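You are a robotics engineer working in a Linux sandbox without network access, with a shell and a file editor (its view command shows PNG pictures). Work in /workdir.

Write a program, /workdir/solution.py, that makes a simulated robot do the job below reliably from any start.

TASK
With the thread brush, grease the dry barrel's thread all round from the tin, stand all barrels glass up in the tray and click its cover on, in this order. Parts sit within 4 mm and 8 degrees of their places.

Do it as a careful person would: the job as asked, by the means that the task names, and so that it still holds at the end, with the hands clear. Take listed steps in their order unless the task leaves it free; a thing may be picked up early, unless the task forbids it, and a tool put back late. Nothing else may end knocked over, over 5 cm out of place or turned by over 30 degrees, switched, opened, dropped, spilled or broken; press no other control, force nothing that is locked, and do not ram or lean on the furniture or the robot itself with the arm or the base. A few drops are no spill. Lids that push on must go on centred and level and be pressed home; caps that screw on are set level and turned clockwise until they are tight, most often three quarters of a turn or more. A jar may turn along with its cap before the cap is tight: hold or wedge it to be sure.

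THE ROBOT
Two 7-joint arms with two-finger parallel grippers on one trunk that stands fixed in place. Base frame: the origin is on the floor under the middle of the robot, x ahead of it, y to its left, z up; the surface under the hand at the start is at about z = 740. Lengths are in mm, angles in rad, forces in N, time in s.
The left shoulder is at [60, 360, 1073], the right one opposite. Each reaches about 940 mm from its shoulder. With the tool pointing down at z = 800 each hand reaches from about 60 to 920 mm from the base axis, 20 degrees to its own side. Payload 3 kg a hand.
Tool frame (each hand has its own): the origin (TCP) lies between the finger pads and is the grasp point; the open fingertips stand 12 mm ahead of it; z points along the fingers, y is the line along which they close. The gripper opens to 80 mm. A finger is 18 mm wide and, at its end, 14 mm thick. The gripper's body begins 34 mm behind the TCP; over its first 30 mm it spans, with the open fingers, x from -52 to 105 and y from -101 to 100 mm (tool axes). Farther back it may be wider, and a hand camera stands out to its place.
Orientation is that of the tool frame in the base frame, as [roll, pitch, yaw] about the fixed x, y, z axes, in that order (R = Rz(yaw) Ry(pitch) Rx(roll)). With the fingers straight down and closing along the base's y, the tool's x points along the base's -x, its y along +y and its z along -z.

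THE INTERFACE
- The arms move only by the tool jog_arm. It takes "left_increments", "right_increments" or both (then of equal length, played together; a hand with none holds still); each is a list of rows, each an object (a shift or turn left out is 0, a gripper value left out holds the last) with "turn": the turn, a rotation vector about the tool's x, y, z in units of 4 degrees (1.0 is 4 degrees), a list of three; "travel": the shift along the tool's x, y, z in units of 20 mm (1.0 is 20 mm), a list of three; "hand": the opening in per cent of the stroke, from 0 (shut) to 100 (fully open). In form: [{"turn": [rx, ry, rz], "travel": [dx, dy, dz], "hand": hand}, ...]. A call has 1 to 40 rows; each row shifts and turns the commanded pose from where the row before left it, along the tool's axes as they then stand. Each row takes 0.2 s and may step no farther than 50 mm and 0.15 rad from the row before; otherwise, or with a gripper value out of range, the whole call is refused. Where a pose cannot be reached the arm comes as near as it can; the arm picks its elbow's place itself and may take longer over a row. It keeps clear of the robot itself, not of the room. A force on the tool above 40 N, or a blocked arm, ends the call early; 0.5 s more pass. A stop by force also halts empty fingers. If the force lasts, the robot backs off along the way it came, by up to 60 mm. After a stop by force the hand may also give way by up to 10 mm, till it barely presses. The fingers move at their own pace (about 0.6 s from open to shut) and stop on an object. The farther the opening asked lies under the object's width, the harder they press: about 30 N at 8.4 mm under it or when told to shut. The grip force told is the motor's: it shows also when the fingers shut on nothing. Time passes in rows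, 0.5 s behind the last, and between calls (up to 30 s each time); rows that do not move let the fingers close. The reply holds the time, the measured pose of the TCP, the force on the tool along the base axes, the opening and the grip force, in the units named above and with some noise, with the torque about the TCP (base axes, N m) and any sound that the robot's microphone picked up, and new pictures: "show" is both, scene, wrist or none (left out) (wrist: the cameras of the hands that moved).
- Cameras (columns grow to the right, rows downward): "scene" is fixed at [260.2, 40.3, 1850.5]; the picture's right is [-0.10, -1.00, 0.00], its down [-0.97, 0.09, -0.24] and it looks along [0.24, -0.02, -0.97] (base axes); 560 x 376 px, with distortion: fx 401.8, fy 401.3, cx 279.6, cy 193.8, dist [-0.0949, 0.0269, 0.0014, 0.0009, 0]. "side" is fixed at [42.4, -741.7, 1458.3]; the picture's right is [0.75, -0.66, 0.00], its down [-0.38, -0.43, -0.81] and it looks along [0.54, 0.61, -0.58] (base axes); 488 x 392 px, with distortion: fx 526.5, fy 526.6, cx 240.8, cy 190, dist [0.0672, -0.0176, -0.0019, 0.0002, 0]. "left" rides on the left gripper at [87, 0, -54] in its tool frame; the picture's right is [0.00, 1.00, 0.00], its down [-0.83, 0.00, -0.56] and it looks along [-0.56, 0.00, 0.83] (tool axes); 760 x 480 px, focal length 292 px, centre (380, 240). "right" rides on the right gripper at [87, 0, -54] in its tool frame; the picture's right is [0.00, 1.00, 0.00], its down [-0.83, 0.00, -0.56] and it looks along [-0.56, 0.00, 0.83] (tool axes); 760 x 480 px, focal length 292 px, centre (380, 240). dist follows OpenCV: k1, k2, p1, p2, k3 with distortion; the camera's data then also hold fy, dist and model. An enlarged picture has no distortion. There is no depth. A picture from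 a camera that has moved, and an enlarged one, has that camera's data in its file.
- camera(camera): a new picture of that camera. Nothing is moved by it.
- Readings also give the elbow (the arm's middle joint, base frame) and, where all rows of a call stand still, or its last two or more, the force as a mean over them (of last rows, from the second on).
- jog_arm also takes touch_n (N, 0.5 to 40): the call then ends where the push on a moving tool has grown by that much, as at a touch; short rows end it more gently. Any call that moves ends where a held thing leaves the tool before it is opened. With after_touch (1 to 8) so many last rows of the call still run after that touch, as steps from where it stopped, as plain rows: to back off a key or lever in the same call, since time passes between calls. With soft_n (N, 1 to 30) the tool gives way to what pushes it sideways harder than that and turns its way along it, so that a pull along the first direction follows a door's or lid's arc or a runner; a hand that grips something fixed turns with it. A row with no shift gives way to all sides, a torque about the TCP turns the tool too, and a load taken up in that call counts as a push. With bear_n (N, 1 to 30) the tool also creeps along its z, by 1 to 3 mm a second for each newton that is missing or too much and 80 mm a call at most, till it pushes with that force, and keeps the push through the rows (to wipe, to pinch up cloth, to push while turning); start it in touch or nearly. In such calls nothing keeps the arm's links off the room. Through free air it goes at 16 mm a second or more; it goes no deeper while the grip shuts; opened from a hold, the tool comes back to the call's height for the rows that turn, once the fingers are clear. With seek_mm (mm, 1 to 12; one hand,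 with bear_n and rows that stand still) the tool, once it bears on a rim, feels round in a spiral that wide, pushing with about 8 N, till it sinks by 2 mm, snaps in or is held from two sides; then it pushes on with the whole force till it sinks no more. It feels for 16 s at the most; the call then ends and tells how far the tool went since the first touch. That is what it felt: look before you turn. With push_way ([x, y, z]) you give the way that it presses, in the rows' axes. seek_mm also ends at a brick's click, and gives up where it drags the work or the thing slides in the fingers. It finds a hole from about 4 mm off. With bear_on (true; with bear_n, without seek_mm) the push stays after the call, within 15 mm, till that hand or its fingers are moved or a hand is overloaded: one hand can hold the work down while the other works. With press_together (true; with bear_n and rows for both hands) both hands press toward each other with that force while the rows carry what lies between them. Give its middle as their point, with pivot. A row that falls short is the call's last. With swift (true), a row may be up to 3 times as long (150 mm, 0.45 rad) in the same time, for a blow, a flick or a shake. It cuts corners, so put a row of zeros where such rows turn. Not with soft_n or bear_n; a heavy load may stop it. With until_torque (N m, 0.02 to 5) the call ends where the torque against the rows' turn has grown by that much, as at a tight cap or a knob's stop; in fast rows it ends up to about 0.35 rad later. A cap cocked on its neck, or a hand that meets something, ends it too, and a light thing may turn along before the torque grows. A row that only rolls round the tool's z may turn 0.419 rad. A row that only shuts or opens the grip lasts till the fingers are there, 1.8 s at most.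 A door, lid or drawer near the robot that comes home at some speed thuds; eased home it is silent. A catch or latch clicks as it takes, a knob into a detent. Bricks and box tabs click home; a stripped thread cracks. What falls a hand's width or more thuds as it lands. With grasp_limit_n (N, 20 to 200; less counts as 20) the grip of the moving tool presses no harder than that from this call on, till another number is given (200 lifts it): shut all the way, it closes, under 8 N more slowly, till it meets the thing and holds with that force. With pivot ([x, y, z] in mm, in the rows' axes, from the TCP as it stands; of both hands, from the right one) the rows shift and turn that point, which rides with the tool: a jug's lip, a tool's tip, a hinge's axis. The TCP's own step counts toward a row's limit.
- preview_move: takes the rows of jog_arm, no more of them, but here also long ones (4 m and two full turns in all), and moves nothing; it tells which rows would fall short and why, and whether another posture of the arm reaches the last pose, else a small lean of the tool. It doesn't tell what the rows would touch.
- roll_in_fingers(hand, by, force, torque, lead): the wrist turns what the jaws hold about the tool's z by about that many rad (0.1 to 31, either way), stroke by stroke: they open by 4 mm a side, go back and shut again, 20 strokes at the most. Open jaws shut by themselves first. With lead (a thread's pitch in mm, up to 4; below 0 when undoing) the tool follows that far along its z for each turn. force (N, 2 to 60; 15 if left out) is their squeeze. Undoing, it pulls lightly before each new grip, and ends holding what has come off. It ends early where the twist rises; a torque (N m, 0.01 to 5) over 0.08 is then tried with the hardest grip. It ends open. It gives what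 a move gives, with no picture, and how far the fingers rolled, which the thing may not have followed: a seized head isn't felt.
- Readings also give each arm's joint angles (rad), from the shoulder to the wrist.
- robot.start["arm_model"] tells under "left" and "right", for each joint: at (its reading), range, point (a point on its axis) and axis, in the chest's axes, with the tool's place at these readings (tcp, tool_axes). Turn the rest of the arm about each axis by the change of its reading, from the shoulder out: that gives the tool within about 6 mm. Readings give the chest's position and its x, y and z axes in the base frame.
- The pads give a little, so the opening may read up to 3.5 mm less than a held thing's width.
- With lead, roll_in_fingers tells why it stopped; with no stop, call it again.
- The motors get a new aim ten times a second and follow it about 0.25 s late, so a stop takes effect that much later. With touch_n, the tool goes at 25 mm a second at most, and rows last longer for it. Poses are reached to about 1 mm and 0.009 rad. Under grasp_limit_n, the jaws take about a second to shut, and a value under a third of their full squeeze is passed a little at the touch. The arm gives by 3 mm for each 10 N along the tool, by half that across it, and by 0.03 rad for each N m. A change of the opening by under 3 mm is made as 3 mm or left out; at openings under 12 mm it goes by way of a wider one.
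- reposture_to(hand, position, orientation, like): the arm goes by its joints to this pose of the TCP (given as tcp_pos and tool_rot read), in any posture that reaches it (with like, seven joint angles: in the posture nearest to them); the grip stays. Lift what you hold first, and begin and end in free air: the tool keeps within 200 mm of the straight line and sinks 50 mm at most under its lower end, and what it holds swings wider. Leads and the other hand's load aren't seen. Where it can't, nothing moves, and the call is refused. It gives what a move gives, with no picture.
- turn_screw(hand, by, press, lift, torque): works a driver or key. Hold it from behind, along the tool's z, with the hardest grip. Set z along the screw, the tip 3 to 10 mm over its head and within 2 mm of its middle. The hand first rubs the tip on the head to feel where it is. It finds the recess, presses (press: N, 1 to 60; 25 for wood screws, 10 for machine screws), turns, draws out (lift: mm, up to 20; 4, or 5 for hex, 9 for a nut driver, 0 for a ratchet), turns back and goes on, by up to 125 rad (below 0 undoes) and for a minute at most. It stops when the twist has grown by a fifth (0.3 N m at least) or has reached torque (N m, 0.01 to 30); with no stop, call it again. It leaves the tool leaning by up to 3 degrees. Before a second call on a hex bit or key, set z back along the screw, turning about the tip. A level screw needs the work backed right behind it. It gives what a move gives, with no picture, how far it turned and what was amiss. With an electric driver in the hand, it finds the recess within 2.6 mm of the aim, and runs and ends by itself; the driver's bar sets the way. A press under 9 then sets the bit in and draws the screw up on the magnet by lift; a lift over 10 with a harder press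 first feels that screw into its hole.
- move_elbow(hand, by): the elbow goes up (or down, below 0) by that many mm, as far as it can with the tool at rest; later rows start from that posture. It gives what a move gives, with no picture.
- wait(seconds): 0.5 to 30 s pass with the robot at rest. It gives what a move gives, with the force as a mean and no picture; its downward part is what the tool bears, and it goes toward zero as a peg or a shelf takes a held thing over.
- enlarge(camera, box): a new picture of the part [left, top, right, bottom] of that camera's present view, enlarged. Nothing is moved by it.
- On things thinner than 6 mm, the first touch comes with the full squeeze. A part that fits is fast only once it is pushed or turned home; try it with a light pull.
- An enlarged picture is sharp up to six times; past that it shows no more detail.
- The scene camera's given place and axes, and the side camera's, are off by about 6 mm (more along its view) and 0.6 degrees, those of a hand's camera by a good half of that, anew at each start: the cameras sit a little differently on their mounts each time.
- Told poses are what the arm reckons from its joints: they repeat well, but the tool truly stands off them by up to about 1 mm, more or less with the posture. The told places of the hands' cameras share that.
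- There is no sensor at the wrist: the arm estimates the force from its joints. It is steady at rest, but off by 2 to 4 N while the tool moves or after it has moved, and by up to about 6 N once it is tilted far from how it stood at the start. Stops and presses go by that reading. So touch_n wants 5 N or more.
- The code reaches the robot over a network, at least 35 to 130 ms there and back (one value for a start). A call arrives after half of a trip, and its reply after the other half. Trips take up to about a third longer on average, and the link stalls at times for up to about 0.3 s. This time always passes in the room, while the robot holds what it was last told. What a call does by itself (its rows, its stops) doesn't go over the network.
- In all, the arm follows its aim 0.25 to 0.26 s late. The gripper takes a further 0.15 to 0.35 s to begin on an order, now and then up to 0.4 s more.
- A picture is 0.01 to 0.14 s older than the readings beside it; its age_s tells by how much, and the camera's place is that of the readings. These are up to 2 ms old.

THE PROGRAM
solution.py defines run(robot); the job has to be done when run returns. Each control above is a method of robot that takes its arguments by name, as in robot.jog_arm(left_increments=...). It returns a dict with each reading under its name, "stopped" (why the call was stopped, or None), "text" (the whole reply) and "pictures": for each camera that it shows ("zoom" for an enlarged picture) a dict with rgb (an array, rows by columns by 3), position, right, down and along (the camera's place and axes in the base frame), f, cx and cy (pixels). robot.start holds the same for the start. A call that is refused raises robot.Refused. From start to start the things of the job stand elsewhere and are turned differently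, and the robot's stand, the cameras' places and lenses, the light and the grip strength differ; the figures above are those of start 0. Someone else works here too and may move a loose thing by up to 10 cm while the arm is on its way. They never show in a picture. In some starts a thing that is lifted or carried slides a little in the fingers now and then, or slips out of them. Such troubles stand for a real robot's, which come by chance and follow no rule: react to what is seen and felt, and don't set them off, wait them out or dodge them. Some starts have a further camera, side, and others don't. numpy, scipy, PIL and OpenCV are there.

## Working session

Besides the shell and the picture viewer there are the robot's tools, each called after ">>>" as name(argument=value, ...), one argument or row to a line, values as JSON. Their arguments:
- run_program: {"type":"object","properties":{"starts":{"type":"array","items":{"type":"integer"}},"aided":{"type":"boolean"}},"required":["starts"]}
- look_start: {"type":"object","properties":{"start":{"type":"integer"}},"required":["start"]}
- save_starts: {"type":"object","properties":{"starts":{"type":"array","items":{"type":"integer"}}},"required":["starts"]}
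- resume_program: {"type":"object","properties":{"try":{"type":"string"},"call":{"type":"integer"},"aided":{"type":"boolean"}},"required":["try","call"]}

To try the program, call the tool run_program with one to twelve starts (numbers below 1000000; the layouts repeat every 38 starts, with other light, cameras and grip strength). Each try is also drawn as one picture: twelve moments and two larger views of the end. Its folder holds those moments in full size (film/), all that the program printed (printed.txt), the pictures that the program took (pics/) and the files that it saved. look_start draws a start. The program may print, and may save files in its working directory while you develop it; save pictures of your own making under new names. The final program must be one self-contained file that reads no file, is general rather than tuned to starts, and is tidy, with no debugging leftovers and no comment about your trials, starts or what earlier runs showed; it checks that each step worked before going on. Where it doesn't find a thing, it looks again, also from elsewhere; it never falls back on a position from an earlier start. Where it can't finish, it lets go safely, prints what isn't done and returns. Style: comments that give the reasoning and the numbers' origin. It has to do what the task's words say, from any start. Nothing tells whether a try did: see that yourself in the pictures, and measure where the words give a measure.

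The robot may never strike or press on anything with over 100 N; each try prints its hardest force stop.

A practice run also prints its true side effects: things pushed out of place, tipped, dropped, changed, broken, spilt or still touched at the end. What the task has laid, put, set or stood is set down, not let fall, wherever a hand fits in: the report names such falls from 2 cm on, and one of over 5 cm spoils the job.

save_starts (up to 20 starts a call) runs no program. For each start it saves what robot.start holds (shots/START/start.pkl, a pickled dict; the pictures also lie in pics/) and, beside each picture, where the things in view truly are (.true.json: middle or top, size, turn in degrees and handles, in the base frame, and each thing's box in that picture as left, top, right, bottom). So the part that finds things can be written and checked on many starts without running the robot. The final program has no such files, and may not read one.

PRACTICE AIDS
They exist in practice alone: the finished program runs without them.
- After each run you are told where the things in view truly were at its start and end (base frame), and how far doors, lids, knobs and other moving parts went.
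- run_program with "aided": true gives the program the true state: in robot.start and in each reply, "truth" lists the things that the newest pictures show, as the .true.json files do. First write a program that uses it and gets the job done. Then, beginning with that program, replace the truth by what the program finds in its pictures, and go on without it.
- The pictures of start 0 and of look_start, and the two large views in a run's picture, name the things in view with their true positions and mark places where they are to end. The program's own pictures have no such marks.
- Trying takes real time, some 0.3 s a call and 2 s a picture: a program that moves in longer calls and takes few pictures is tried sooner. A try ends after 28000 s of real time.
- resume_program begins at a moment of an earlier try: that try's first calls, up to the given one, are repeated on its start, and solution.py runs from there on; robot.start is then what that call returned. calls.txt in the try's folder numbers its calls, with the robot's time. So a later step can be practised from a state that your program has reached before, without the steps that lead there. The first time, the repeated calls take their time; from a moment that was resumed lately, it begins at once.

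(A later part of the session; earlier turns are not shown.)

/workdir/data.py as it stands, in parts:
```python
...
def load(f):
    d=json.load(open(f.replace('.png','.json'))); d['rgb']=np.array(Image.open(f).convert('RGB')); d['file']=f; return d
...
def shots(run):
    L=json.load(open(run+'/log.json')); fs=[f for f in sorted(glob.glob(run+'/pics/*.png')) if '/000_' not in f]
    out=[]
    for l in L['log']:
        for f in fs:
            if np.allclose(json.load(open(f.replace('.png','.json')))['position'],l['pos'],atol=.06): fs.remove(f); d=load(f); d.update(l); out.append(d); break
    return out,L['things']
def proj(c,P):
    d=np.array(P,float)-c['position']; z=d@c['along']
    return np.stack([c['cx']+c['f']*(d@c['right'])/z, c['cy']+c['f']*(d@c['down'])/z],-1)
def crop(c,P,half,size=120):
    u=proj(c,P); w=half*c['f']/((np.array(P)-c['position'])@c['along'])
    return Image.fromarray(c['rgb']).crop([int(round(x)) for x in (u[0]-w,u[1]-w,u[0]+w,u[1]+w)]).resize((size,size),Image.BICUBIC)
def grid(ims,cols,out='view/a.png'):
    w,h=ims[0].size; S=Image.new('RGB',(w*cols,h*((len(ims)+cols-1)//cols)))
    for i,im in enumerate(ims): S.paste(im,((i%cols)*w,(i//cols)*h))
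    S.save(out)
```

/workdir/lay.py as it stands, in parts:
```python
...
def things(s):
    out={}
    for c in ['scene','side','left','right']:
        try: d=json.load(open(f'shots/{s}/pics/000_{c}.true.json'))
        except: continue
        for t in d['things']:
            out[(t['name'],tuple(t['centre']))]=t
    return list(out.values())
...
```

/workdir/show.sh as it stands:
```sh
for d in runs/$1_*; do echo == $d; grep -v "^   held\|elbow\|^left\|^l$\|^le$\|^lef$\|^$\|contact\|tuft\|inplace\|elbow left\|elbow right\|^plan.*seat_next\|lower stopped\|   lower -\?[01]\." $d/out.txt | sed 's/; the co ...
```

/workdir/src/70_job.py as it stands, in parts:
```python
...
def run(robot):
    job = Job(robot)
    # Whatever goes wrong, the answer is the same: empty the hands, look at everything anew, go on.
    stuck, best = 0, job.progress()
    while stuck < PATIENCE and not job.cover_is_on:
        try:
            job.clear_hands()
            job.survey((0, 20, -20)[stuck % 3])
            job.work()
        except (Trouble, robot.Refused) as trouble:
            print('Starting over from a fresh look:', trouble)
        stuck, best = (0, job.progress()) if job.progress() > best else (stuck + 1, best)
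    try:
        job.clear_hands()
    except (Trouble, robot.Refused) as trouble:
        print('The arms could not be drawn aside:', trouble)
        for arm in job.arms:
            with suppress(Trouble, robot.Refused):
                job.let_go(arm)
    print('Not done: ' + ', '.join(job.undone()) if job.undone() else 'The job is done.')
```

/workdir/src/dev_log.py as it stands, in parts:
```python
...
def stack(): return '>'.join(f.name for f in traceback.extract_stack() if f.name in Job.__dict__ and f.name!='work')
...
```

```bash
cd /workdir; for s in 103 112 113; do echo == $s; grep -v "^   held\|contact\|inplace\|slide\|margin\|lower stopped\|   lower -\?[01]\." runs/052_start$s/out.txt | sed 's/; the commanded pose[^\[]*//; s/the force on the tool changed by as much as was asked/touch/; s/Starting over from a fresh look/>>/' | cut -c1-170; done
```

```text
== 103
plan 23 t 42 grease 0 right 3.1 [699.3, -244.0, 787.0, 1.2, 0.0] [550.0, 40.0, 787.0, 1.2, 0.0]
plan 37 t 89 grease 0 left 0.1 [550.0, 40.0, 787.0, -1.1, 0.0] [490.0, 184.0, 860.0, 0.0, 0.0]
>>: a barrel is not where it was
plan 61 t 133 grease 0 left 0.1 [469.6, 6.7, 787.0, -1.3, 0.0] [490.0, 184.0, 860.0, 0.0, 0.0]
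   tuft [ 1.3 -0.  -1.1  1.1] 0.82
   cream 0.5880212253994412
   tuft [-0.8  0.1 -0.6 -0.6] 0.8
   cream 0.799189567565918
   tuft [ 1.4 -0.   2.5 -0.3] 0.8
   cream 0.8190794520907931
  # 133 grease>load_brush>measure_brush>roll_to stopped in row 6 (left hand): the held thing left the tool[]
>>: the left arm did not get there (stopped in row 6 (left hand): the held thing left the tool
plan 168 t 355 grease 0 left 0.6 [491.9, 183.3, 787.0, -0.9, 0.0] [444.0, 154.0, 860.0, 0.0, 0.0]
   tuft [ 0.7  0.5 -1.  -0.7] 0.74
   cream 0.8178467750549316
  # 194 grease>load_brush>measure_brush>travel stopped in row 10 (right hand): the held thing left the tool[]
>>: the right arm did not get there (stopped in row 10 (right hand): the held thing left the tool
plan 226 t 480 grease 0 left 0.6 [492.2, 184.1, 787.0, -0.9, 0.0] [488.0, 88.0, 860.0, 0.0, 0.0]
>>: the brush is not where it was
plan 266 t 572 grease 0 left 0.6 [492.1, 183.8, 787.0, -0.9, 0.0] [488.0, 88.0, 860.0, 0.0, 0.0]
>>: the brush is not where it was
   lower 5.9 [-0.7  1.1  3. ]
plan 309 t 665 grease 0 left 0.6 [491.8, 184.0, 787.0, -0.9, 0.0] [488.0, 88.0, 860.0, 0.0, 0.0]
>>: the brush is not where it was
plan 352 t 761 grease 0 left 0.6 [492.1, 184.2, 787.0, -0.9, 0.0] [488.0, 88.0, 860.0, 0.0, 0.0]
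>>: the brush is not where it was
plan 395 t 855 grease 0 left 0.6 [492.4, 183.2, 787.0, -0.9, 0.0] [444.0, 154.0, 860.0, 0.0, 0.0]
>>: the brush is not where it was
plan 440 t 955 grease 0 left 0.6 [491.9, 183.1, 787.0, -0.9, 0.0] [488.0, 88.0, 860.0, 0.0, 0.0]
>>: the brush is not where it was
plan 485 t 1052 grease 0 left 0.6 [491.9, 182.8, 787.0, -0.9, 0.0] [488.0, 88.0, 860.0, 0.0, 0.0]
>>: the brush is not where it was
   lower 3.0 [-0.9  1.4  2.1]
plan 530 t 1152 grease 0 left 0.6 [492.3, 182.7, 787.0, -0.9, 0.0] [444.0, 154.0, 860.0, 0.0, 0.0]
>>: the brush is not where it was
Not done: greasing the dry barrel, standing all barrels in the tray, clicking the cover on
== 112
plan 23 t 41 grease 0 left 0.1 [472.8, -44.9, 787.0, -0.3, 0.0] [544.0, 258.0, 860.0, 0.0, 0.0]
   tuft [ -5.1  -2.1 -47.5  -6.1] 0.7
>>: the brush has turned in the fingers
   lower 2.4 [ 1.  -0.4 -1. ]
plan 75 t 166 grease 0 left 0.1 [473.0, -45.0, 787.0, -0.3, 0.0] [540.0, 258.0, 860.0, 0.0, 0.0]
   tuft [-0.6  0.2 -1.5  0.3] 0.85
   cream 0.5732785860697429
   tuft [ 0.3 -0.   1.3 -0.3] 0.85
   cream 0.8043017917209201
  # 109 grease>stroke>stroke stopped in row 4 (right hand): the held thing left the tool[]
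>>: the right arm did not get there (stopped in row 4 (right hand): the held thing left the tool
  # 115 clear_hands>put_back>travel stopped in row 5 (left hand): the held thing left the tool[]
plan 139 t 296 grease 0 left 0.4 [539.8, 247.7, 787.0, -0.6, 0.0] [590.0, 256.0, 860.0, 0.0, 0.0]
  # 150 grease>take_brush>take stopped in row 17 (right hand): touch[]
>>: the fingers did not get all the way down
plan 183 t 399 grease 0 left 0.4 [539.7, 247.7, 787.0, -0.8, 0.0] [590.0, 256.0, 860.0, 0.0, 0.0]
  # 194 grease>take_brush>take stopped in row 17 (right hand): touch[]
>>: the fingers did not get all the way down
plan 225 t 501 grease 0 left 0.4 [538.5, 247.6, 787.0, -0.8, 0.0] [588.0, 256.0, 860.0, 0.0, 0.0]
  # 236 grease>take_brush>take stopped in row 18 (right hand): touch[]
>>: the fingers did not get all the way down
   lower 55.3 [-0.2 -1.5 -0.2]
plan 269 t 600 grease 0 left 0.4 [538.3, 247.4, 787.0, -0.8, 0.0] [588.0, 256.0, 860.0, 0.0, 0.0]
  # 277 grease>take_brush>travel None ['right hand out of reach, approached as far as the arm can: row 18 (row 18: the arm would meet the other arm; short by 10.0 mm and 
>>: the right arm did not get there (out of reach)
plan 309 t 691 grease 0 left 0.4 [537.8, 248.1, 787.0, -0.8, 0.0] [588.0, 256.0, 860.0, 0.0, 0.0]
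  # 320 grease>take_brush>take stopped in row 17 (right hand): touch[]
>>: the fingers did not get all the way down
   lower 24.2 [-0.2 -0.7  0. ]
plan 351 t 792 grease 0 left 0.4 [538.3, 248.2, 787.0, -0.8, 0.0] [588.0, 256.0, 860.0, 0.0, 0.0]
  # 362 grease>take_brush>take stopped in row 17 (right hand): touch[]
>>: the fingers did not get all the way down
plan 393 t 892 grease 0 left 0.4 [538.2, 248.5, 787.0, -0.8, 0.0] [588.0, 256.0, 860.0, 0.0, 0.0]
  # 401 grease>take_brush>travel None ['right hand out of reach, approached as far as the arm can: row 18 (row 18: the arm would meet the other arm; short by 11.0 mm and 
>>: the right arm did not get there (out of reach)
Not done: greasing the dry barrel, standing all barrels in the tray, clicking the cover on
== 113
>>: the mat is not to be seen
   stray 0.13
>>: 2 of the barrels not seen on the bench or in a pocket
   stray 0.16
>>: 1 of the barrels not seen on the bench or in a pocket
>>: the mat is not to be seen
   stray 0.19
>>: 1 of the barrels not seen on the bench or in a pocket
>>: the mat is not to be seen
>>: the mat is not to be seen
>>: the mat is not to be seen
>>: the mat is not to be seen
Not done: greasing the dry barrel, standing all barrels in the tray, clicking the cover on
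```

```bash
cd /workdir && cat sheet.py t_util.py t13.py surv.sh t_surv.py; ls runs/052_start113/pics/*.png | head -20; python3 sheet.py view/a.png 2 1 $(ls runs/052_start113/pics/*_{left,right}.png | sort | sed -n '3,8p')
```

```text
import sys,glob
from PIL import Image, ImageDraw
def sheet(fs,out,cols=2,scale=1.0):
    ims=[Image.open(f).convert('RGB') for f in fs]
    w=int(max(i.size[0] for i in ims)*scale);h=int(max(i.size[1] for i in ims)*scale)
    S=Image.new('RGB',(w*cols,h*((len(ims)+cols-1)//cols)))
    for i,(f,im) in enumerate(zip(fs,ims)):
        im=im.resize((int(im.size[0]*scale),int(im.size[1]*scale)),Image.LANCZOS)
        ImageDraw.Draw(im).text((3,3),f.split('/')[-1],fill=(255,255,0))
        S.paste(im,((i%cols)*w,(i//cols)*h))
    S.save(out)
if __name__=='__main__':
    sheet(sys.argv[4:],sys.argv[1],int(sys.argv[2]),float(sys.argv[3]))
from data import *
import subprocess,time
subprocess.run('cat src/[0-9]*.py > core.py',shell=True)
exec(open('core.py').read())
class FakeArm:
    def __init__(s,name): s.name=name; s.mount_error=np.zeros(6); s.w=80; s.load=None
    def measured(s): return s.q
    def width(s): return s.w
def views_of(run):
    S,T=shots(run); A={h:FakeArm(h) for h in('left','right')}; V=[]
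    for s in S:
        a=A[s['hand']]; a.q=np.array(s['q']); v=View(s,a); v.tag=s['tag']; v.s=s; V.append(v)
    return V,T,A
def gray(m,sc=1.):
    m=np.nan_to_num(m,nan=.5); im=Image.fromarray((np.clip(m,0,1)*255).astype(np.uint8)[::-1,::-1]).convert('RGB')
    return im.resize((int(im.size[0]*sc),int(im.size[1]*sc)),Image.LANCZOS)
def job_views(run,want):
    S,T=shots(run); V=[]
    for s in S:
        if want(s):
            a=FakeArm(s['hand']); a.q=np.array(s['q']); a.w=s['w']; a.mount_error=np.array(s['mount']); L=s['loads'][s['hand']]
            a.load=L and Load(Thing(COVER,[0,0,0],0,'film' if len(L)==len(COVER) else 'thing'),np.array(L),None,None); v=View(s,a); v.s=s; V.append(v)
    return V
from t_util import *
import sys,os
from multiprocessing import Pool
def one(run):
    out=[]
    try: V=job_views(run,lambda s:s['tag']=='survey' or s['tag'].endswith('take_brush'))
    except Exception as e: return run,repr(e)
    sv=[v for v in V if v.s['tag']=='survey']; tb=[v for v in V if v.s['tag']!='survey']
    sets=[sv[i:i+8] for i in range(0,min(len(sv),24)-7,8)]+[[v] for v in tb[:2]]
    for W in sets:
        T=[t for v in W for t in v.s['truth'] if t['name']=='thread brush']
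        if not T: continue
        for v in W: v.arm.mount_error=np.array(V[-1].s['mount']) if V[-1].s['hand']==v.s['hand'] else v.arm.mount_error
        b=find_brush(W) if len(W)>1 else find_brush(W,[T[-1]['centre'][2]])
        out.append('None' if b is None else '%d:%.0f/%.0f%s'%(len(W),apart(b.place,T[-1]['centre']),np.degrees(wrap(b.yaw-np.radians(T[-1]['yaw']))),getattr(b,'margin','')))
    return run,out
runs=sorted(r for p in sys.argv[1:] for r in glob.glob(f'runs/{p}_*') if os.path.exists(r+'/log.json'))
with Pool(2) as P:
    for r,o in P.imap(one,runs): print(r[5:],o)
#!/bin/bash
cd /workdir; cat src/[0-9]*.py > core.py; rm -f /tmp/surv_*.json
for p in "$@"; do ls -d runs/${p}_*; done | OMP_NUM_THREADS=1 OPENBLAS_NUM_THREADS=1 xargs -P $(nproc) -n1 python3 t_surv.py
python3 - <<'P'
import json,glob,numpy as np
np.set_printoptions(suppress=True,precision=2)
R=[r for f in sorted(glob.glob('/tmp/surv_*.json')) for r in json.load(open(f))]
for k in sorted({r[1] for r in R}):
    X=[r for r in R if r[1]==k]
    if k=='fail': print('FAIL',[(x[0],x[2],x[3] if isinstance(x[3],str) else '') for x in X])
    elif k=='count': print('count',len(X),[x for x in X if x[3]!=8])
    else:
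        v=np.array([x[3] for x in X]); w=X[np.abs(v).max(1).argmax()]
        print(k,len(v),'rms',np.sqrt((v**2).mean(0)),'max',np.abs(v).max(0),'min',v.min(0) if k in('dry','glassmin') else '',w[0],w[2])
P
# offline regression on logged job runs: python3 t_surv.py RUNDIR [all]
from data import *
import sys,io,contextlib,types
exec(open('core.py').read())
def mkarm(name):
    a=Arm.__new__(Arm); a.name=name; a.sign=1 if name=='left' else -1; a.shoulder=np.array([60,360*a.sign,1073.]); a.mount_error=np.zeros(6); a.load=None; a.missed=[]
    a.measured=lambda: a.q; a.width=lambda: a.w; return a
run=sys.argv[1]; S,_=shots(run); A={h:mkarm(h) for h in('left','right')}
def view(s):
    a=A[s['hand']]; a.q=np.array(s['q']); a.w=s['w']; L=s['loads'][s['hand']]
    a.load=L and Load(Thing(COVER,[0,0,0],0,'film' if len(L)==len(COVER) else 'thing'),np.array(L),None,None); v=View(s,a); v.s=s; return v
def true(T,name,near=None):
    T=[t for t in T if name in t['name']]; return T and min(T,key=lambda t:0 if near is None else apart(t['centre'],near))
def err(th,t): return [*(th.place-t['centre'])[:2],np.degrees(wrap(th.yaw-np.radians(t['yaw']),np.pi))]
out=[]; i=0; ns=0; sc=None
with contextlib.redirect_stdout(io.StringIO()):
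  while i<len(S):
    s=S[i]; tag=s['tag']
    if tag=='survey' and i+8<=len(S):
        G=S[i:i+8]; i+=8; ns+=1
        if ns>3: continue
        V=[view(x) for x in G]; T=[t for x in G[::-1] for t in x['truth']]
        try: sc=Scene(V,list(A.values()),None,None)
        except Trouble as e: out.append(('fail',s['n'],str(e))); continue
        out.append(('count',s['n'],len(sc.barrels)+int(sc.filled.sum())))
        out.append(('tray',s['n'],err(sc.tray,true(T,'blister')))); out.append(('cover',s['n'],err(sc.cover,true(T,'cover')))); out.append(('tin',s['n'],err(sc.tin,true(T,'tin'))[:2]))
        out.append(('brush',s['n'],err(sc.brush,true(T,'brush'))))
        for b in sc.barrels: out.append(('barrel' if b.upright else 'lying',s['n'],list((b.place-true(T,'barrel',b.place)['centre']))[:2]))
        if ns==1:
            g=sorted((greasiness(V,b.place,b.axis),true(T,'barrel',b.place)['name'][:3]) for b in sc.barrels); out.append(('dry',s['n'],[g[0][0]+(g[0][1]!='dry'),g[1][0]]))
        continue
    if tag.endswith('look_round'):
        V=[view(x) for x in S[i:i+6]]; i+=6
        t=true(V[0].s['truth'],'blister'); th=Thing(TRAY,[*t['centre'][:2],752],np.radians(t['yaw']))
        out.append(('glassmin',s['n'],[glass_in_pockets(V[:3],th).min()]))
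        for v in V[:3]:
            for p in th.at(POCKETS): v.paint(v.hidden,Barrel(p+UP*18,UP).points(),2.5)
        th=th.varied([2,-2,.01]); ok=th.refine(V[:3]); out.append(('tray3' if ok else 'fail',s['n'],err(th,t)))
        t=true(V[4].s['truth'],'cover'); th=Thing(COVER,[*t['centre'][:2],740],np.radians(t['yaw']),'film').varied([4,-4,.02]); ok=th.refine(V[3:]); out.append(('cover3' if ok else 'fail',s['n'],err(th,t)))
        continue
    i+=1
    if tag.endswith('take_barrel'):
        v=view(s); t=true(s['truth'],'barrel',v.q)
        if t['tilt']<5 and apart(t['centre'],v.q)<10:
            b=Barrel(np.array(t['centre'])+[1,-1,0],UP); ok=b.refine([v]); out.append(('hover' if ok else 'fail',s['n'],list((b.place-t['centre'])@axes(pose(v.q,v.q[3])))[:2]))
    if tag.endswith('dip'):
        t=true(s['truth'],'tin'); th=Thing(TIN,[*t['centre'][:2],752],0,'pale'); v=view(s); ok=th.refine([v]); out.append(('tin1' if ok else 'fail',s['n'],err(th,t)[:2]))
    if tag.endswith('take_cover'):
        t=true(s['truth'],'cover'); th=Thing(COVER,[*t['centre'][:2],740],np.radians(t['yaw']),'film'); out.append(('cov1' if th.is_in_place([view(s)]) else 'fail',s['n'],[0]))
json.dump([(run[5:],)+tuple(o) for o in out],open('/tmp/surv_'+run[5:]+'.json','w'),default=float)
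runs/052_start113/pics/000_left.png
runs/052_start113/pics/000_right.png
runs/052_start113/pics/000_scene.png
runs/052_start113/pics/000_side.png
runs/052_start113/pics/007_left.png
runs/052_start113/pics/012_left.png
runs/052_start113/pics/015_left.png
runs/052_start113/pics/017_left.png
runs/052_start113/pics/020_left.png
runs/052_start113/pics/024_right.png
runs/052_start113/pics/027_right.png
runs/052_start113/pics/029_right.png
runs/052_start113/pics/032_right.png
runs/052_start113/pics/036_left.png
runs/052_start113/pics/038_left.png
runs/052_start113/pics/041_left.png
runs/052_start113/pics/043_left.png
runs/052_start113/pics/047_right.png
runs/052_start113/pics/050_right.png
runs/052_start113/pics/052_right.png
```

View /workdir/view/a.png

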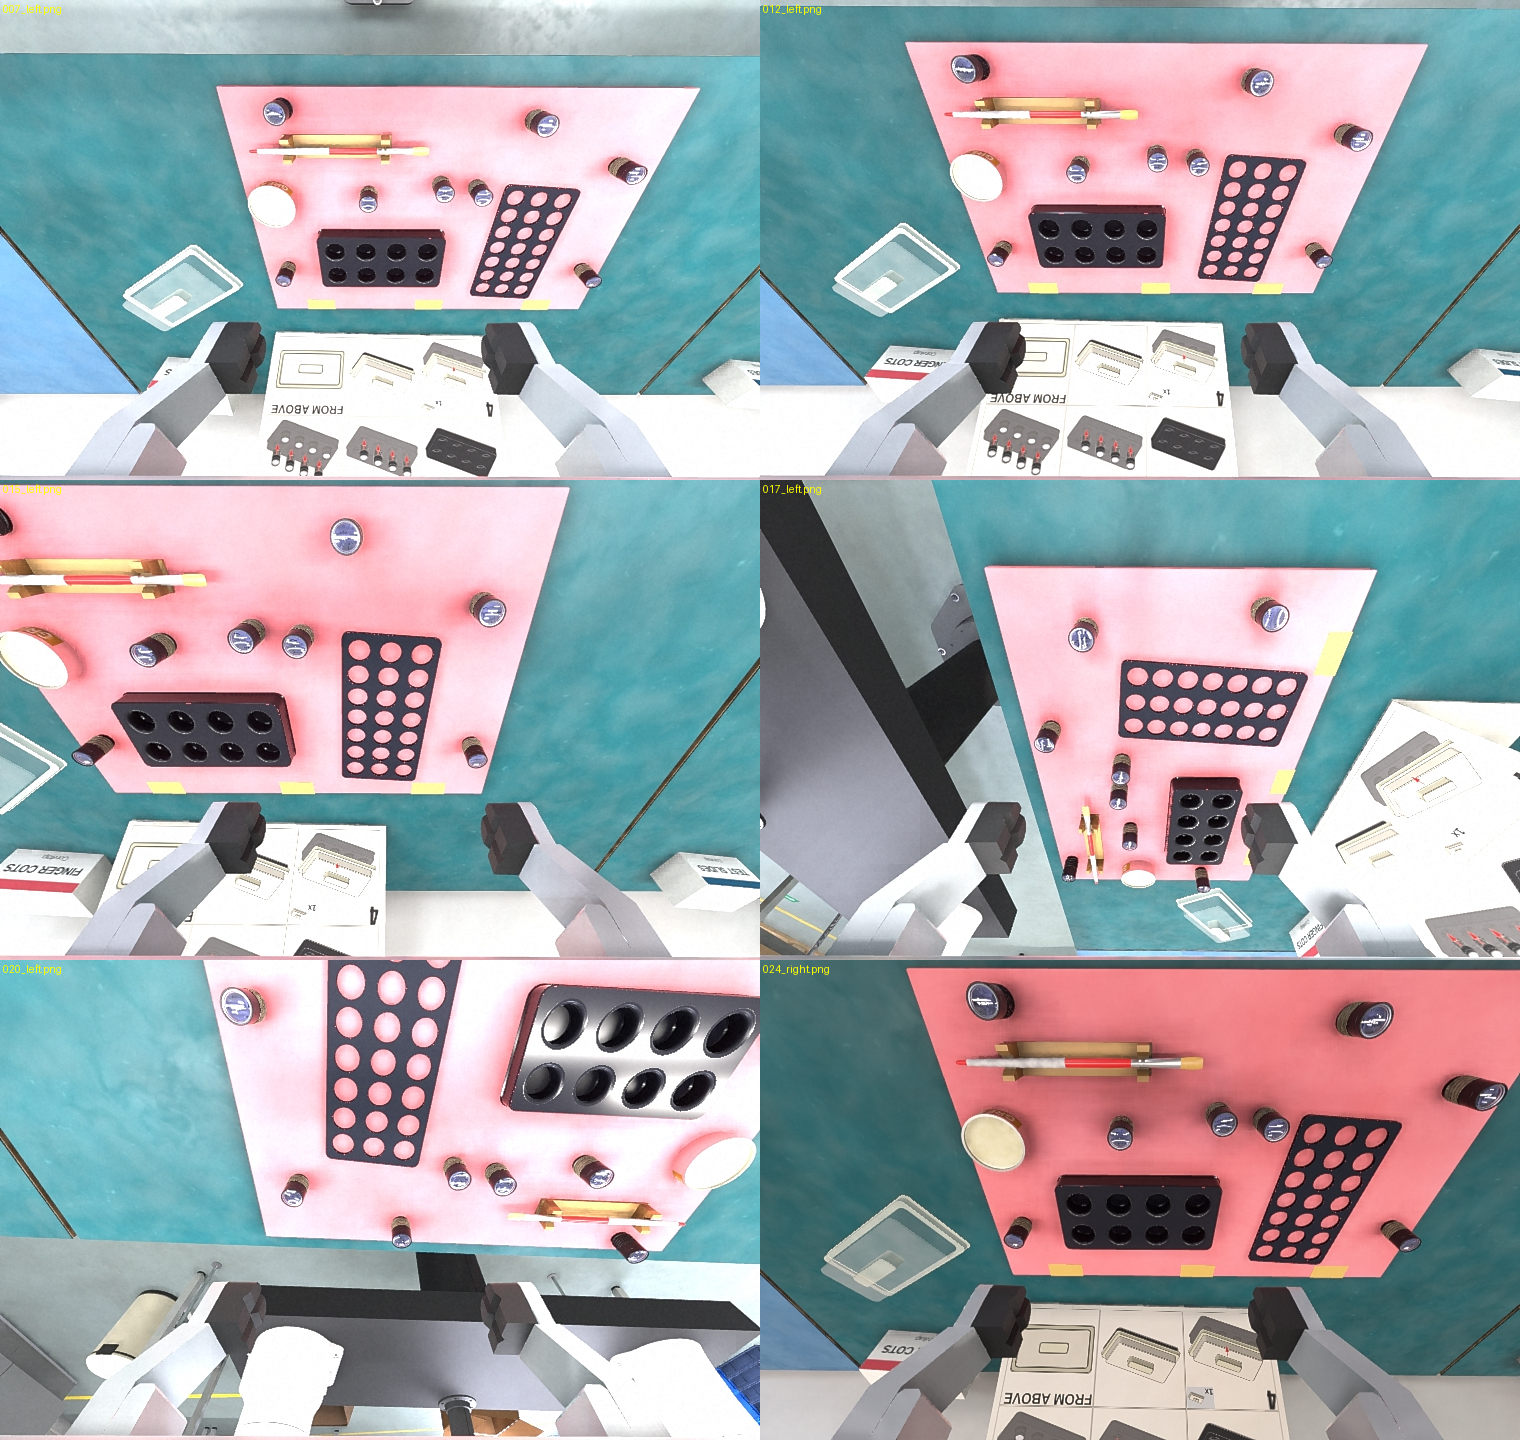

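>>> save_starts(
  starts=[1000,1001,1002,1003,1004,1005,1006,1007,1008,1009,1010,1011,1012,1013,1014,1015,1016,1017,1018,1019],
)

```text
shots/1000: start.pkl, pics/000_scene.true.json, pics/000_right.true.json, pics/000_left.true.json, pics/000_side.true.json
shots/1001: start.pkl, pics/000_scene.true.json, pics/000_right.true.json, pics/000_left.true.json, pics/000_side.true.json
shots/1002: start.pkl, pics/000_scene.true.json, pics/000_right.true.json, pics/000_left.true.json, pics/000_side.true.json
shots/1003: start.pkl, pics/000_scene.true.json, pics/000_right.true.json, pics/000_left.true.json, pics/000_side.true.json
shots/1004: start.pkl, pics/000_scene.true.json, pics/000_right.true.json, pics/000_left.true.json, pics/000_side.true.json
shots/1005: start.pkl, pics/000_scene.true.json, pics/000_right.true.json, pics/000_left.true.json, pics/000_side.true.json
shots/1006: start.pkl, pics/000_scene.true.json, pics/000_right.true.json, pics/000_left.true.json, pics/000_side.true.json
shots/1007: start.pkl, pics/000_scene.true.json, pics/000_right.true.json, pics/000_left.true.json, pics/000_side.true.json
shots/1008: start.pkl, pics/000_scene.true.json, pics/000_right.true.json, pics/000_left.true.json, pics/000_side.true.json
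shots/1009: start.pkl, pics/000_scene.true.json, pics/000_right.true.json, pics/000_left.true.json, pics/000_side.true.json
shots/1010: start.pkl, pics/000_scene.true.json, pics/000_right.true.json, pics/000_left.true.json, pics/000_side.true.json
shots/1011: start.pkl, pics/000_scene.true.json, pics/000_right.true.json, pics/000_left.true.json, pics/000_side.true.json
shots/1012: start.pkl, pics/000_scene.true.json, pics/000_right.true.json, pics/000_left.true.json, pics/000_side.true.json
shots/1013: start.pkl, pics/000_scene.true.json, pics/000_right.true.json, pics/000_left.true.json, pics/000_side.true.json
shots/1014: start.pkl, pics/000_scene.true.json, pics/000_right.true.json, pics/000_left.true.json, pics/000_side.true.json
shots/1015: start.pkl, pics/000_scene.true.json, pics/000_right.true.json, pics/000_left.true.json, pics/000_side.true.json
shots/1016: start.pkl, pics/000_scene.true.json, pics/000_right.true.json, pics/000_left.true.json, pics/000_side.true.json
shots/1017: start.pkl, pics/000_scene.true.json, pics/000_right.true.json, pics/000_left.true.json, pics/000_side.true.json
shots/1018: start.pkl, pics/000_scene.true.json, pics/000_right.true.json, pics/000_left.true.json, pics/000_side.true.json
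shots/1019: start.pkl, pics/000_scene.true.json, pics/000_right.true.json, pics/000_left.true.json, pics/000_side.true.json
```

>>> save_starts(
  starts=[1020,1021,1022,1023,1024,1025,1026,1027,1028,1029,1030,1031,1032,1033,1034,1035,1036,1037,1038,1039],
)

```text
shots/1020: start.pkl, pics/000_scene.true.json, pics/000_right.true.json, pics/000_left.true.json, pics/000_side.true.json
shots/1021: start.pkl, pics/000_scene.true.json, pics/000_right.true.json, pics/000_left.true.json, pics/000_side.true.json
shots/1022: start.pkl, pics/000_scene.true.json, pics/000_right.true.json, pics/000_left.true.json, pics/000_side.true.json
shots/1023: start.pkl, pics/000_scene.true.json, pics/000_right.true.json, pics/000_left.true.json, pics/000_side.true.json
shots/1024: start.pkl, pics/000_scene.true.json, pics/000_right.true.json, pics/000_left.true.json, pics/000_side.true.json
shots/1025: start.pkl, pics/000_scene.true.json, pics/000_right.true.json, pics/000_left.true.json, pics/000_side.true.json
shots/1026: start.pkl, pics/000_scene.true.json, pics/000_right.true.json, pics/000_left.true.json, pics/000_side.true.json
shots/1027: start.pkl, pics/000_scene.true.json, pics/000_right.true.json, pics/000_left.true.json, pics/000_side.true.json
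shots/1028: start.pkl, pics/000_scene.true.json, pics/000_right.true.json, pics/000_left.true.json, pics/000_side.true.json
shots/1029: start.pkl, pics/000_scene.true.json, pics/000_right.true.json, pics/000_left.true.json, pics/000_side.true.json
shots/1030: start.pkl, pics/000_scene.true.json, pics/000_right.true.json, pics/000_left.true.json, pics/000_side.true.json
shots/1031: start.pkl, pics/000_scene.true.json, pics/000_right.true.json, pics/000_left.true.json, pics/000_side.true.json
shots/1032: start.pkl, pics/000_scene.true.json, pics/000_right.true.json, pics/000_left.true.json, pics/000_side.true.json
shots/1033: start.pkl, pics/000_scene.true.json, pics/000_right.true.json, pics/000_left.true.json, pics/000_side.true.json
shots/1034: start.pkl, pics/000_scene.true.json, pics/000_right.true.json, pics/000_left.true.json, pics/000_side.true.json
shots/1035: start.pkl, pics/000_scene.true.json, pics/000_right.true.json, pics/000_left.true.json, pics/000_side.true.json
shots/1036: start.pkl, pics/000_scene.true.json, pics/000_right.true.json, pics/000_left.true.json, pics/000_side.true.json
shots/1037: start.pkl, pics/000_scene.true.json, pics/000_right.true.json, pics/000_left.true.json, pics/000_side.true.json
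shots/1038: start.pkl, pics/000_scene.true.json, pics/000_right.true.json, pics/000_left.true.json, pics/000_side.true.json
shots/1039: start.pkl, pics/000_scene.true.json, pics/000_right.true.json, pics/000_left.true.json, pics/000_side.true.json
```

>>> save_starts(
  starts=[1040,1041,1042,1043,1044,1045,1046,1047,1048,1049,1050,1051,1052,1053,1054,1055,1056,1057,1058,1059],
)

```text
shots/1040: start.pkl, pics/000_scene.true.json, pics/000_right.true.json, pics/000_left.true.json, pics/000_side.true.json
shots/1041: start.pkl, pics/000_scene.true.json, pics/000_right.true.json, pics/000_left.true.json, pics/000_side.true.json
shots/1042: start.pkl, pics/000_scene.true.json, pics/000_right.true.json, pics/000_left.true.json, pics/000_side.true.json
shots/1043: start.pkl, pics/000_scene.true.json, pics/000_right.true.json, pics/000_left.true.json, pics/000_side.true.json
shots/1044: start.pkl, pics/000_scene.true.json, pics/000_right.true.json, pics/000_left.true.json, pics/000_side.true.json
shots/1045: start.pkl, pics/000_scene.true.json, pics/000_right.true.json, pics/000_left.true.json, pics/000_side.true.json
shots/1046: start.pkl, pics/000_scene.true.json, pics/000_right.true.json, pics/000_left.true.json, pics/000_side.true.json
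shots/1047: start.pkl, pics/000_scene.true.json, pics/000_right.true.json, pics/000_left.true.json, pics/000_side.true.json
shots/1048: start.pkl, pics/000_scene.true.json, pics/000_right.true.json, pics/000_left.true.json, pics/000_side.true.json
shots/1049: start.pkl, pics/000_scene.true.json, pics/000_right.true.json, pics/000_left.true.json, pics/000_side.true.json
shots/1050: start.pkl, pics/000_scene.true.json, pics/000_right.true.json, pics/000_left.true.json, pics/000_side.true.json
shots/1051: start.pkl, pics/000_scene.true.json, pics/000_right.true.json, pics/000_left.true.json, pics/000_side.true.json
shots/1052: start.pkl, pics/000_scene.true.json, pics/000_right.true.json, pics/000_left.true.json, pics/000_side.true.json
shots/1053: start.pkl, pics/000_scene.true.json, pics/000_right.true.json, pics/000_left.true.json, pics/000_side.true.json
shots/1054: start.pkl, pics/000_scene.true.json, pics/000_right.true.json, pics/000_left.true.json, pics/000_side.true.json
shots/1055: start.pkl, pics/000_scene.true.json, pics/000_right.true.json, pics/000_left.true.json, pics/000_side.true.json
shots/1056: start.pkl, pics/000_scene.true.json, pics/000_right.true.json, pics/000_left.true.json, pics/000_side.true.json
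shots/1057: start.pkl, pics/000_scene.true.json, pics/000_right.true.json, pics/000_left.true.json, pics/000_side.true.json
shots/1058: start.pkl, pics/000_scene.true.json, pics/000_right.true.json, pics/000_left.true.json, pics/000_side.true.json
shots/1059: start.pkl, pics/000_scene.true.json, pics/000_right.true.json, pics/000_left.true.json, pics/000_side.true.json
```

>>> save_starts(
  starts=[1060,1061,1062,1063,1064,1065,1066,1067,1068,1069,1070,1071,1072,1073,1074,1075,1076,1077,1078,1079],
)

```text
shots/1060: start.pkl, pics/000_scene.true.json, pics/000_right.true.json, pics/000_left.true.json, pics/000_side.true.json
shots/1061: start.pkl, pics/000_scene.true.json, pics/000_right.true.json, pics/000_left.true.json, pics/000_side.true.json
shots/1062: start.pkl, pics/000_scene.true.json, pics/000_right.true.json, pics/000_left.true.json, pics/000_side.true.json
shots/1063: start.pkl, pics/000_scene.true.json, pics/000_right.true.json, pics/000_left.true.json, pics/000_side.true.json
shots/1064: start.pkl, pics/000_scene.true.json, pics/000_right.true.json, pics/000_left.true.json, pics/000_side.true.json
shots/1065: start.pkl, pics/000_scene.true.json, pics/000_right.true.json, pics/000_left.true.json, pics/000_side.true.json
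shots/1066: start.pkl, pics/000_scene.true.json, pics/000_right.true.json, pics/000_left.true.json, pics/000_side.true.json
shots/1067: start.pkl, pics/000_scene.true.json, pics/000_right.true.json, pics/000_left.true.json, pics/000_side.true.json
shots/1068: start.pkl, pics/000_scene.true.json, pics/000_right.true.json, pics/000_left.true.json, pics/000_side.true.json
shots/1069: start.pkl, pics/000_scene.true.json, pics/000_right.true.json, pics/000_left.true.json, pics/000_side.true.json
shots/1070: start.pkl, pics/000_scene.true.json, pics/000_right.true.json, pics/000_left.true.json, pics/000_side.true.json
shots/1071: start.pkl, pics/000_scene.true.json, pics/000_right.true.json, pics/000_left.true.json, pics/000_side.true.json
shots/1072: start.pkl, pics/000_scene.true.json, pics/000_right.true.json, pics/000_left.true.json, pics/000_side.true.json
shots/1073: start.pkl, pics/000_scene.true.json, pics/000_right.true.json, pics/000_left.true.json, pics/000_side.true.json
shots/1074: start.pkl, pics/000_scene.true.json, pics/000_right.true.json, pics/000_left.true.json, pics/000_side.true.json
shots/1075: start.pkl, pics/000_scene.true.json, pics/000_right.true.json, pics/000_left.true.json, pics/000_side.true.json
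shots/1076: start.pkl, pics/000_scene.true.json, pics/000_right.true.json, pics/000_left.true.json, pics/000_side.true.json
shots/1077: start.pkl, pics/000_scene.true.json, pics/000_right.true.json, pics/000_left.true.json, pics/000_side.true.json
shots/1078: start.pkl, pics/000_scene.true.json, pics/000_right.true.json, pics/000_left.true.json, pics/000_side.true.json
shots/1079: start.pkl, pics/000_scene.true.json, pics/000_right.true.json, pics/000_left.true.json, pics/000_side.true.json
```

```bash
cd /workdir; cat data.py lay.py; ls shots/1000 shots/1000/pics; nproc
```

```text
import json,glob,numpy as np
from PIL import Image
np.set_printoptions(suppress=True,precision=2,linewidth=170)
def load(f):
    d=json.load(open(f.replace('.png','.json'))); d['rgb']=np.array(Image.open(f).convert('RGB')); d['file']=f; return d
def runs(): return sorted(glob.glob('runs/017_start*')+glob.glob('runs/018_start*'))
def shots(run):
    L=json.load(open(run+'/log.json')); fs=[f for f in sorted(glob.glob(run+'/pics/*.png')) if '/000_' not in f]
    out=[]
    for l in L['log']:
        for f in fs:
            if np.allclose(json.load(open(f.replace('.png','.json')))['position'],l['pos'],atol=.06): fs.remove(f); d=load(f); d.update(l); out.append(d); break
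    return out,L['things']
def proj(c,P):
    d=np.array(P,float)-c['position']; z=d@c['along']
    return np.stack([c['cx']+c['f']*(d@c['right'])/z, c['cy']+c['f']*(d@c['down'])/z],-1)
def crop(c,P,half,size=120):
    u=proj(c,P); w=half*c['f']/((np.array(P)-c['position'])@c['along'])
    return Image.fromarray(c['rgb']).crop([int(round(x)) for x in (u[0]-w,u[1]-w,u[0]+w,u[1]+w)]).resize((size,size),Image.BICUBIC)
def grid(ims,cols,out='view/a.png'):
    w,h=ims[0].size; S=Image.new('RGB',(w*cols,h*((len(ims)+cols-1)//cols)))
    for i,im in enumerate(ims): S.paste(im,((i%cols)*w,(i//cols)*h))
    S.save(out)
import json,glob,pickle,sys
def things(s):
    out={}
    for c in ['scene','side','left','right']:
        try: d=json.load(open(f'shots/{s}/pics/000_{c}.true.json'))
        except: continue
        for t in d['things']:
            out[(t['name'],tuple(t['centre']))]=t
    return list(out.values())
if __name__=='__main__':
  for s in range(38):
    d=pickle.load(open(f'shots/{s}/start.pkl','rb'))
    print('---',s,d['left_tcp_pos'],d['right_tcp_pos'],d['chest position'],list(d['pictures']),d['pictures']['scene']['position'])
    th=things(s)
    fb=[tuple(int(x) for x in t['centre'][:2]) for t in th if t['name']=='finished barrel']
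    for t in sorted(th,key=lambda t:t['name']):
        if t['name']!='finished barrel': print('   ',t['name'],[int(x) for x in t['centre']],[int(x) for x in t['size']],t['yaw'],t['tilt'],t['foot_top_z'],{k:v for k,v in t.items() if k not in('name','centre','size','yaw','tilt','foot_top_z','box')} or '')
    print('    fb',len(fb),fb,set((tuple(t['size']),t['tilt'],tuple(t['foot_top_z'])) for t in th if t['name']=='finished barrel'))
shots/1000:
pics
start.pkl

shots/1000/pics:
000_left.json
000_left.png
000_left.true.json
000_right.json
000_right.png
000_right.true.json
000_scene.json
000_scene.png
000_scene.true.json
000_side.json
000_side.png
000_side.true.json
2
```

```bash
cd /workdir && cat > t19.py <<'E'
from data import *
from lay import things
import os,cv2
rows=[]
def stats(c,brush):
    rgb=cv2.GaussianBlur(c['rgb'].astype(np.float32),(0,0),1)
    g=np.stack(np.meshgrid(np.arange(-40,240,6),np.arange(-90,370,6)),-1).reshape(-1,2)+brush[:2]
    P=np.c_[g,np.full(len(g),752)]; u=proj(c,P).round().astype(int); ok=(u>0).all(1)&(u<[759,300]).all(1)&(((P-c['position'])@c['along'])>50)
    px=rgb[u[ok,1],u[ok,0]]; px=px[(px[:,0]>px[:,1]*1.05)&(px[:,0]>100)]
    r,g,b=rgb.transpose(2,0,1)+1; teal=(g>1.25*r)&(b<1.25*g)&(b>.8*g)&(g>20)
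    return (np.median(px,0) if len(px)>100 else np.full(3,np.nan)), np.median(rgb[teal],0)
for s in sorted(int(x) for x in os.listdir('shots')):
    T=[t for t in things(s) if 'brush' in t['name']]
    if not T: continue
    for h in('left','right'):
        m,t=stats(load(f'shots/{s}/pics/000_{h}.png'),np.array(T[0]['centre'])); rows.append((s,h,m,t))
np.save('/tmp/expo.npy',np.array([[r[0],r[1]=='left',*r[2],*r[3]] for r in rows]))
A=np.load('/tmp/expo.npy')
print(len(A)); q=[0,1,5,25,50,75,95,99,100]
for n,v in dict(matR=A[:,2],matG=A[:,3],matRG=A[:,2]/A[:,3],matBG=A[:,4]/A[:,3],tealG=A[:,6],tealRG=A[:,5]/A[:,6],tealBG=A[:,7]/A[:,6],ratio=A[:,3]/A[:,6]).items(): print(n,np.nanpercentile(v,q).round(2))
print(A[np.argsort(-A[:,6])[:14]].round()); print(A[np.argsort(A[:,6])[:6]].round())
for h in('left','right'): print(stats(load(f'runs/052_start113/pics/000_{h}.png'),np.array([420,-45,774])))
print(stats(load(f'runs/052_start113/pics/007_left.png'),np.array([420,-45,774])),stats(load(f'runs/052_start113/pics/020_left.png'),np.array([420,-45,774])))
E
python3 t19.py
```

```text
236
matR [160.14 175.25 195.14 214.51 230.42 242.52 254.21 254.47 254.68]
matG [ 86.36  93.65 104.9  118.08 129.   139.72 154.24 170.08 177.8 ]
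matRG [1.43 1.47 1.6  1.73 1.79 1.84 1.94 2.03 2.16]
matBG [0.88 0.93 0.97 1.02 1.04 1.06 1.11 1.14 1.18]
tealG [ 65.09  75.82  83.96  93.84 101.88 110.39 120.89 130.37 143.08]
tealRG [0.46 0.48 0.5  0.52 0.54 0.56 0.6  0.62 0.7 ]
tealBG [0.86 0.93 0.97 1.01 1.03 1.06 1.1  1.12 1.17]
ratio [1.06 1.13 1.16 1.22 1.26 1.3  1.35 1.39 1.47]
[[1003.    0.  255.  175.  183.   85.  143.  150.]
 [  15.    0.  254.  178.  187.   76.  136.  144.]
 [  19.    0.  254.  164.  173.   74.  131.  139.]
 [1032.    1.  254.  154.  164.   70.  128.  135.]
 [  33.    1.  236.  147.  153.   65.  126.  130.]
 [1041.    0.  254.  163.  168.   74.  126.  130.]
 [1002.    1.  255.  171.  176.   68.  125.  129.]
 [1004.    0.  240.  150.  157.   65.  125.  131.]
 [  21.    0.  254.  154.  161.   74.  123.  128.]
 [1049.    0.  254.  155.  159.   75.  123.  126.]
 [1042.    0.  254.  149.  153.   70.  122.  126.]
 [1076.    1.  254.  148.  160.   64.  121.  131.]
 [1054.    1.  217.  149.  166.   58.  121.  135.]
 [1048.    1.  254.  145.  155.   63.  120.  126.]]
[[1034.    1.  160.   86.   92.   32.   65.   69.]
 [1026.    1.  172.   93.   97.   37.   73.   75.]
 [1024.    1.  181.   96.  106.   39.   76.   83.]
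 [  22.    0.  185.   99.  106.   41.   76.   81.]
 [1024.    0.  166.   90.  102.   37.   76.   84.]
 [1074.    0.  184.  101.  113.   43.   80.   88.]]
(array([254.18, 197.91, 210.44], dtype=float32), array([ 88.75, 164.22, 172.86], dtype=float32))
(array([225.99, 119.92, 125.12], dtype=float32), array([ 57.45,  99.25, 101.58], dtype=float32))
(array([254.09, 211.91, 224.52], dtype=float32), array([ 90.19, 159.22, 167.39], dtype=float32)) (array([254.09, 218.64, 232.52], dtype=float32), array([118.69, 191.46, 201.43], dtype=float32))
```

```bash
cd /workdir && cat > t20.py <<'E'
from data import *
import sys
ims=[]
for run,n0 in (('runs/052_start103',200),('runs/052_start112',115)):
    S,_=shots(run); S=[s for s in S if s['n']>n0][:11]
    T=[t for s in S for t in s['truth'] if 'brush' in t['name']][-1]; print(T)
    for s in S:
        P=np.array(T['centre']); u=proj(s,P)
        if 0<u[0]<760 and 0<u[1]<480 and len(ims)<(6 if n0==200 else 12): ims.append(crop(s,P,130,400)); print(s['tag'],s['n'])
grid(ims,4)
E
python3 t20.py
```

```text
{'name': 'thread brush', 'centre': [465.0, -114.0, 771.0], 'size': [210.0, 9.0, 8.0], 'yaw': 77.0, 'tilt': 132, 'foot_top_z': [748.0, 794.0]}
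survey 208
survey 210
survey 212
survey 214
survey 218
survey 220
{'name': 'thread brush', 'centre': [507.0, 113.0, 760.0], 'size': [210.0, 9.0, 8.0], 'yaw': 87.0, 'tilt': 45, 'foot_top_z': [748.0, 772.0]}
survey 121
survey 123
survey 125
survey 127
survey 131
survey 133
```

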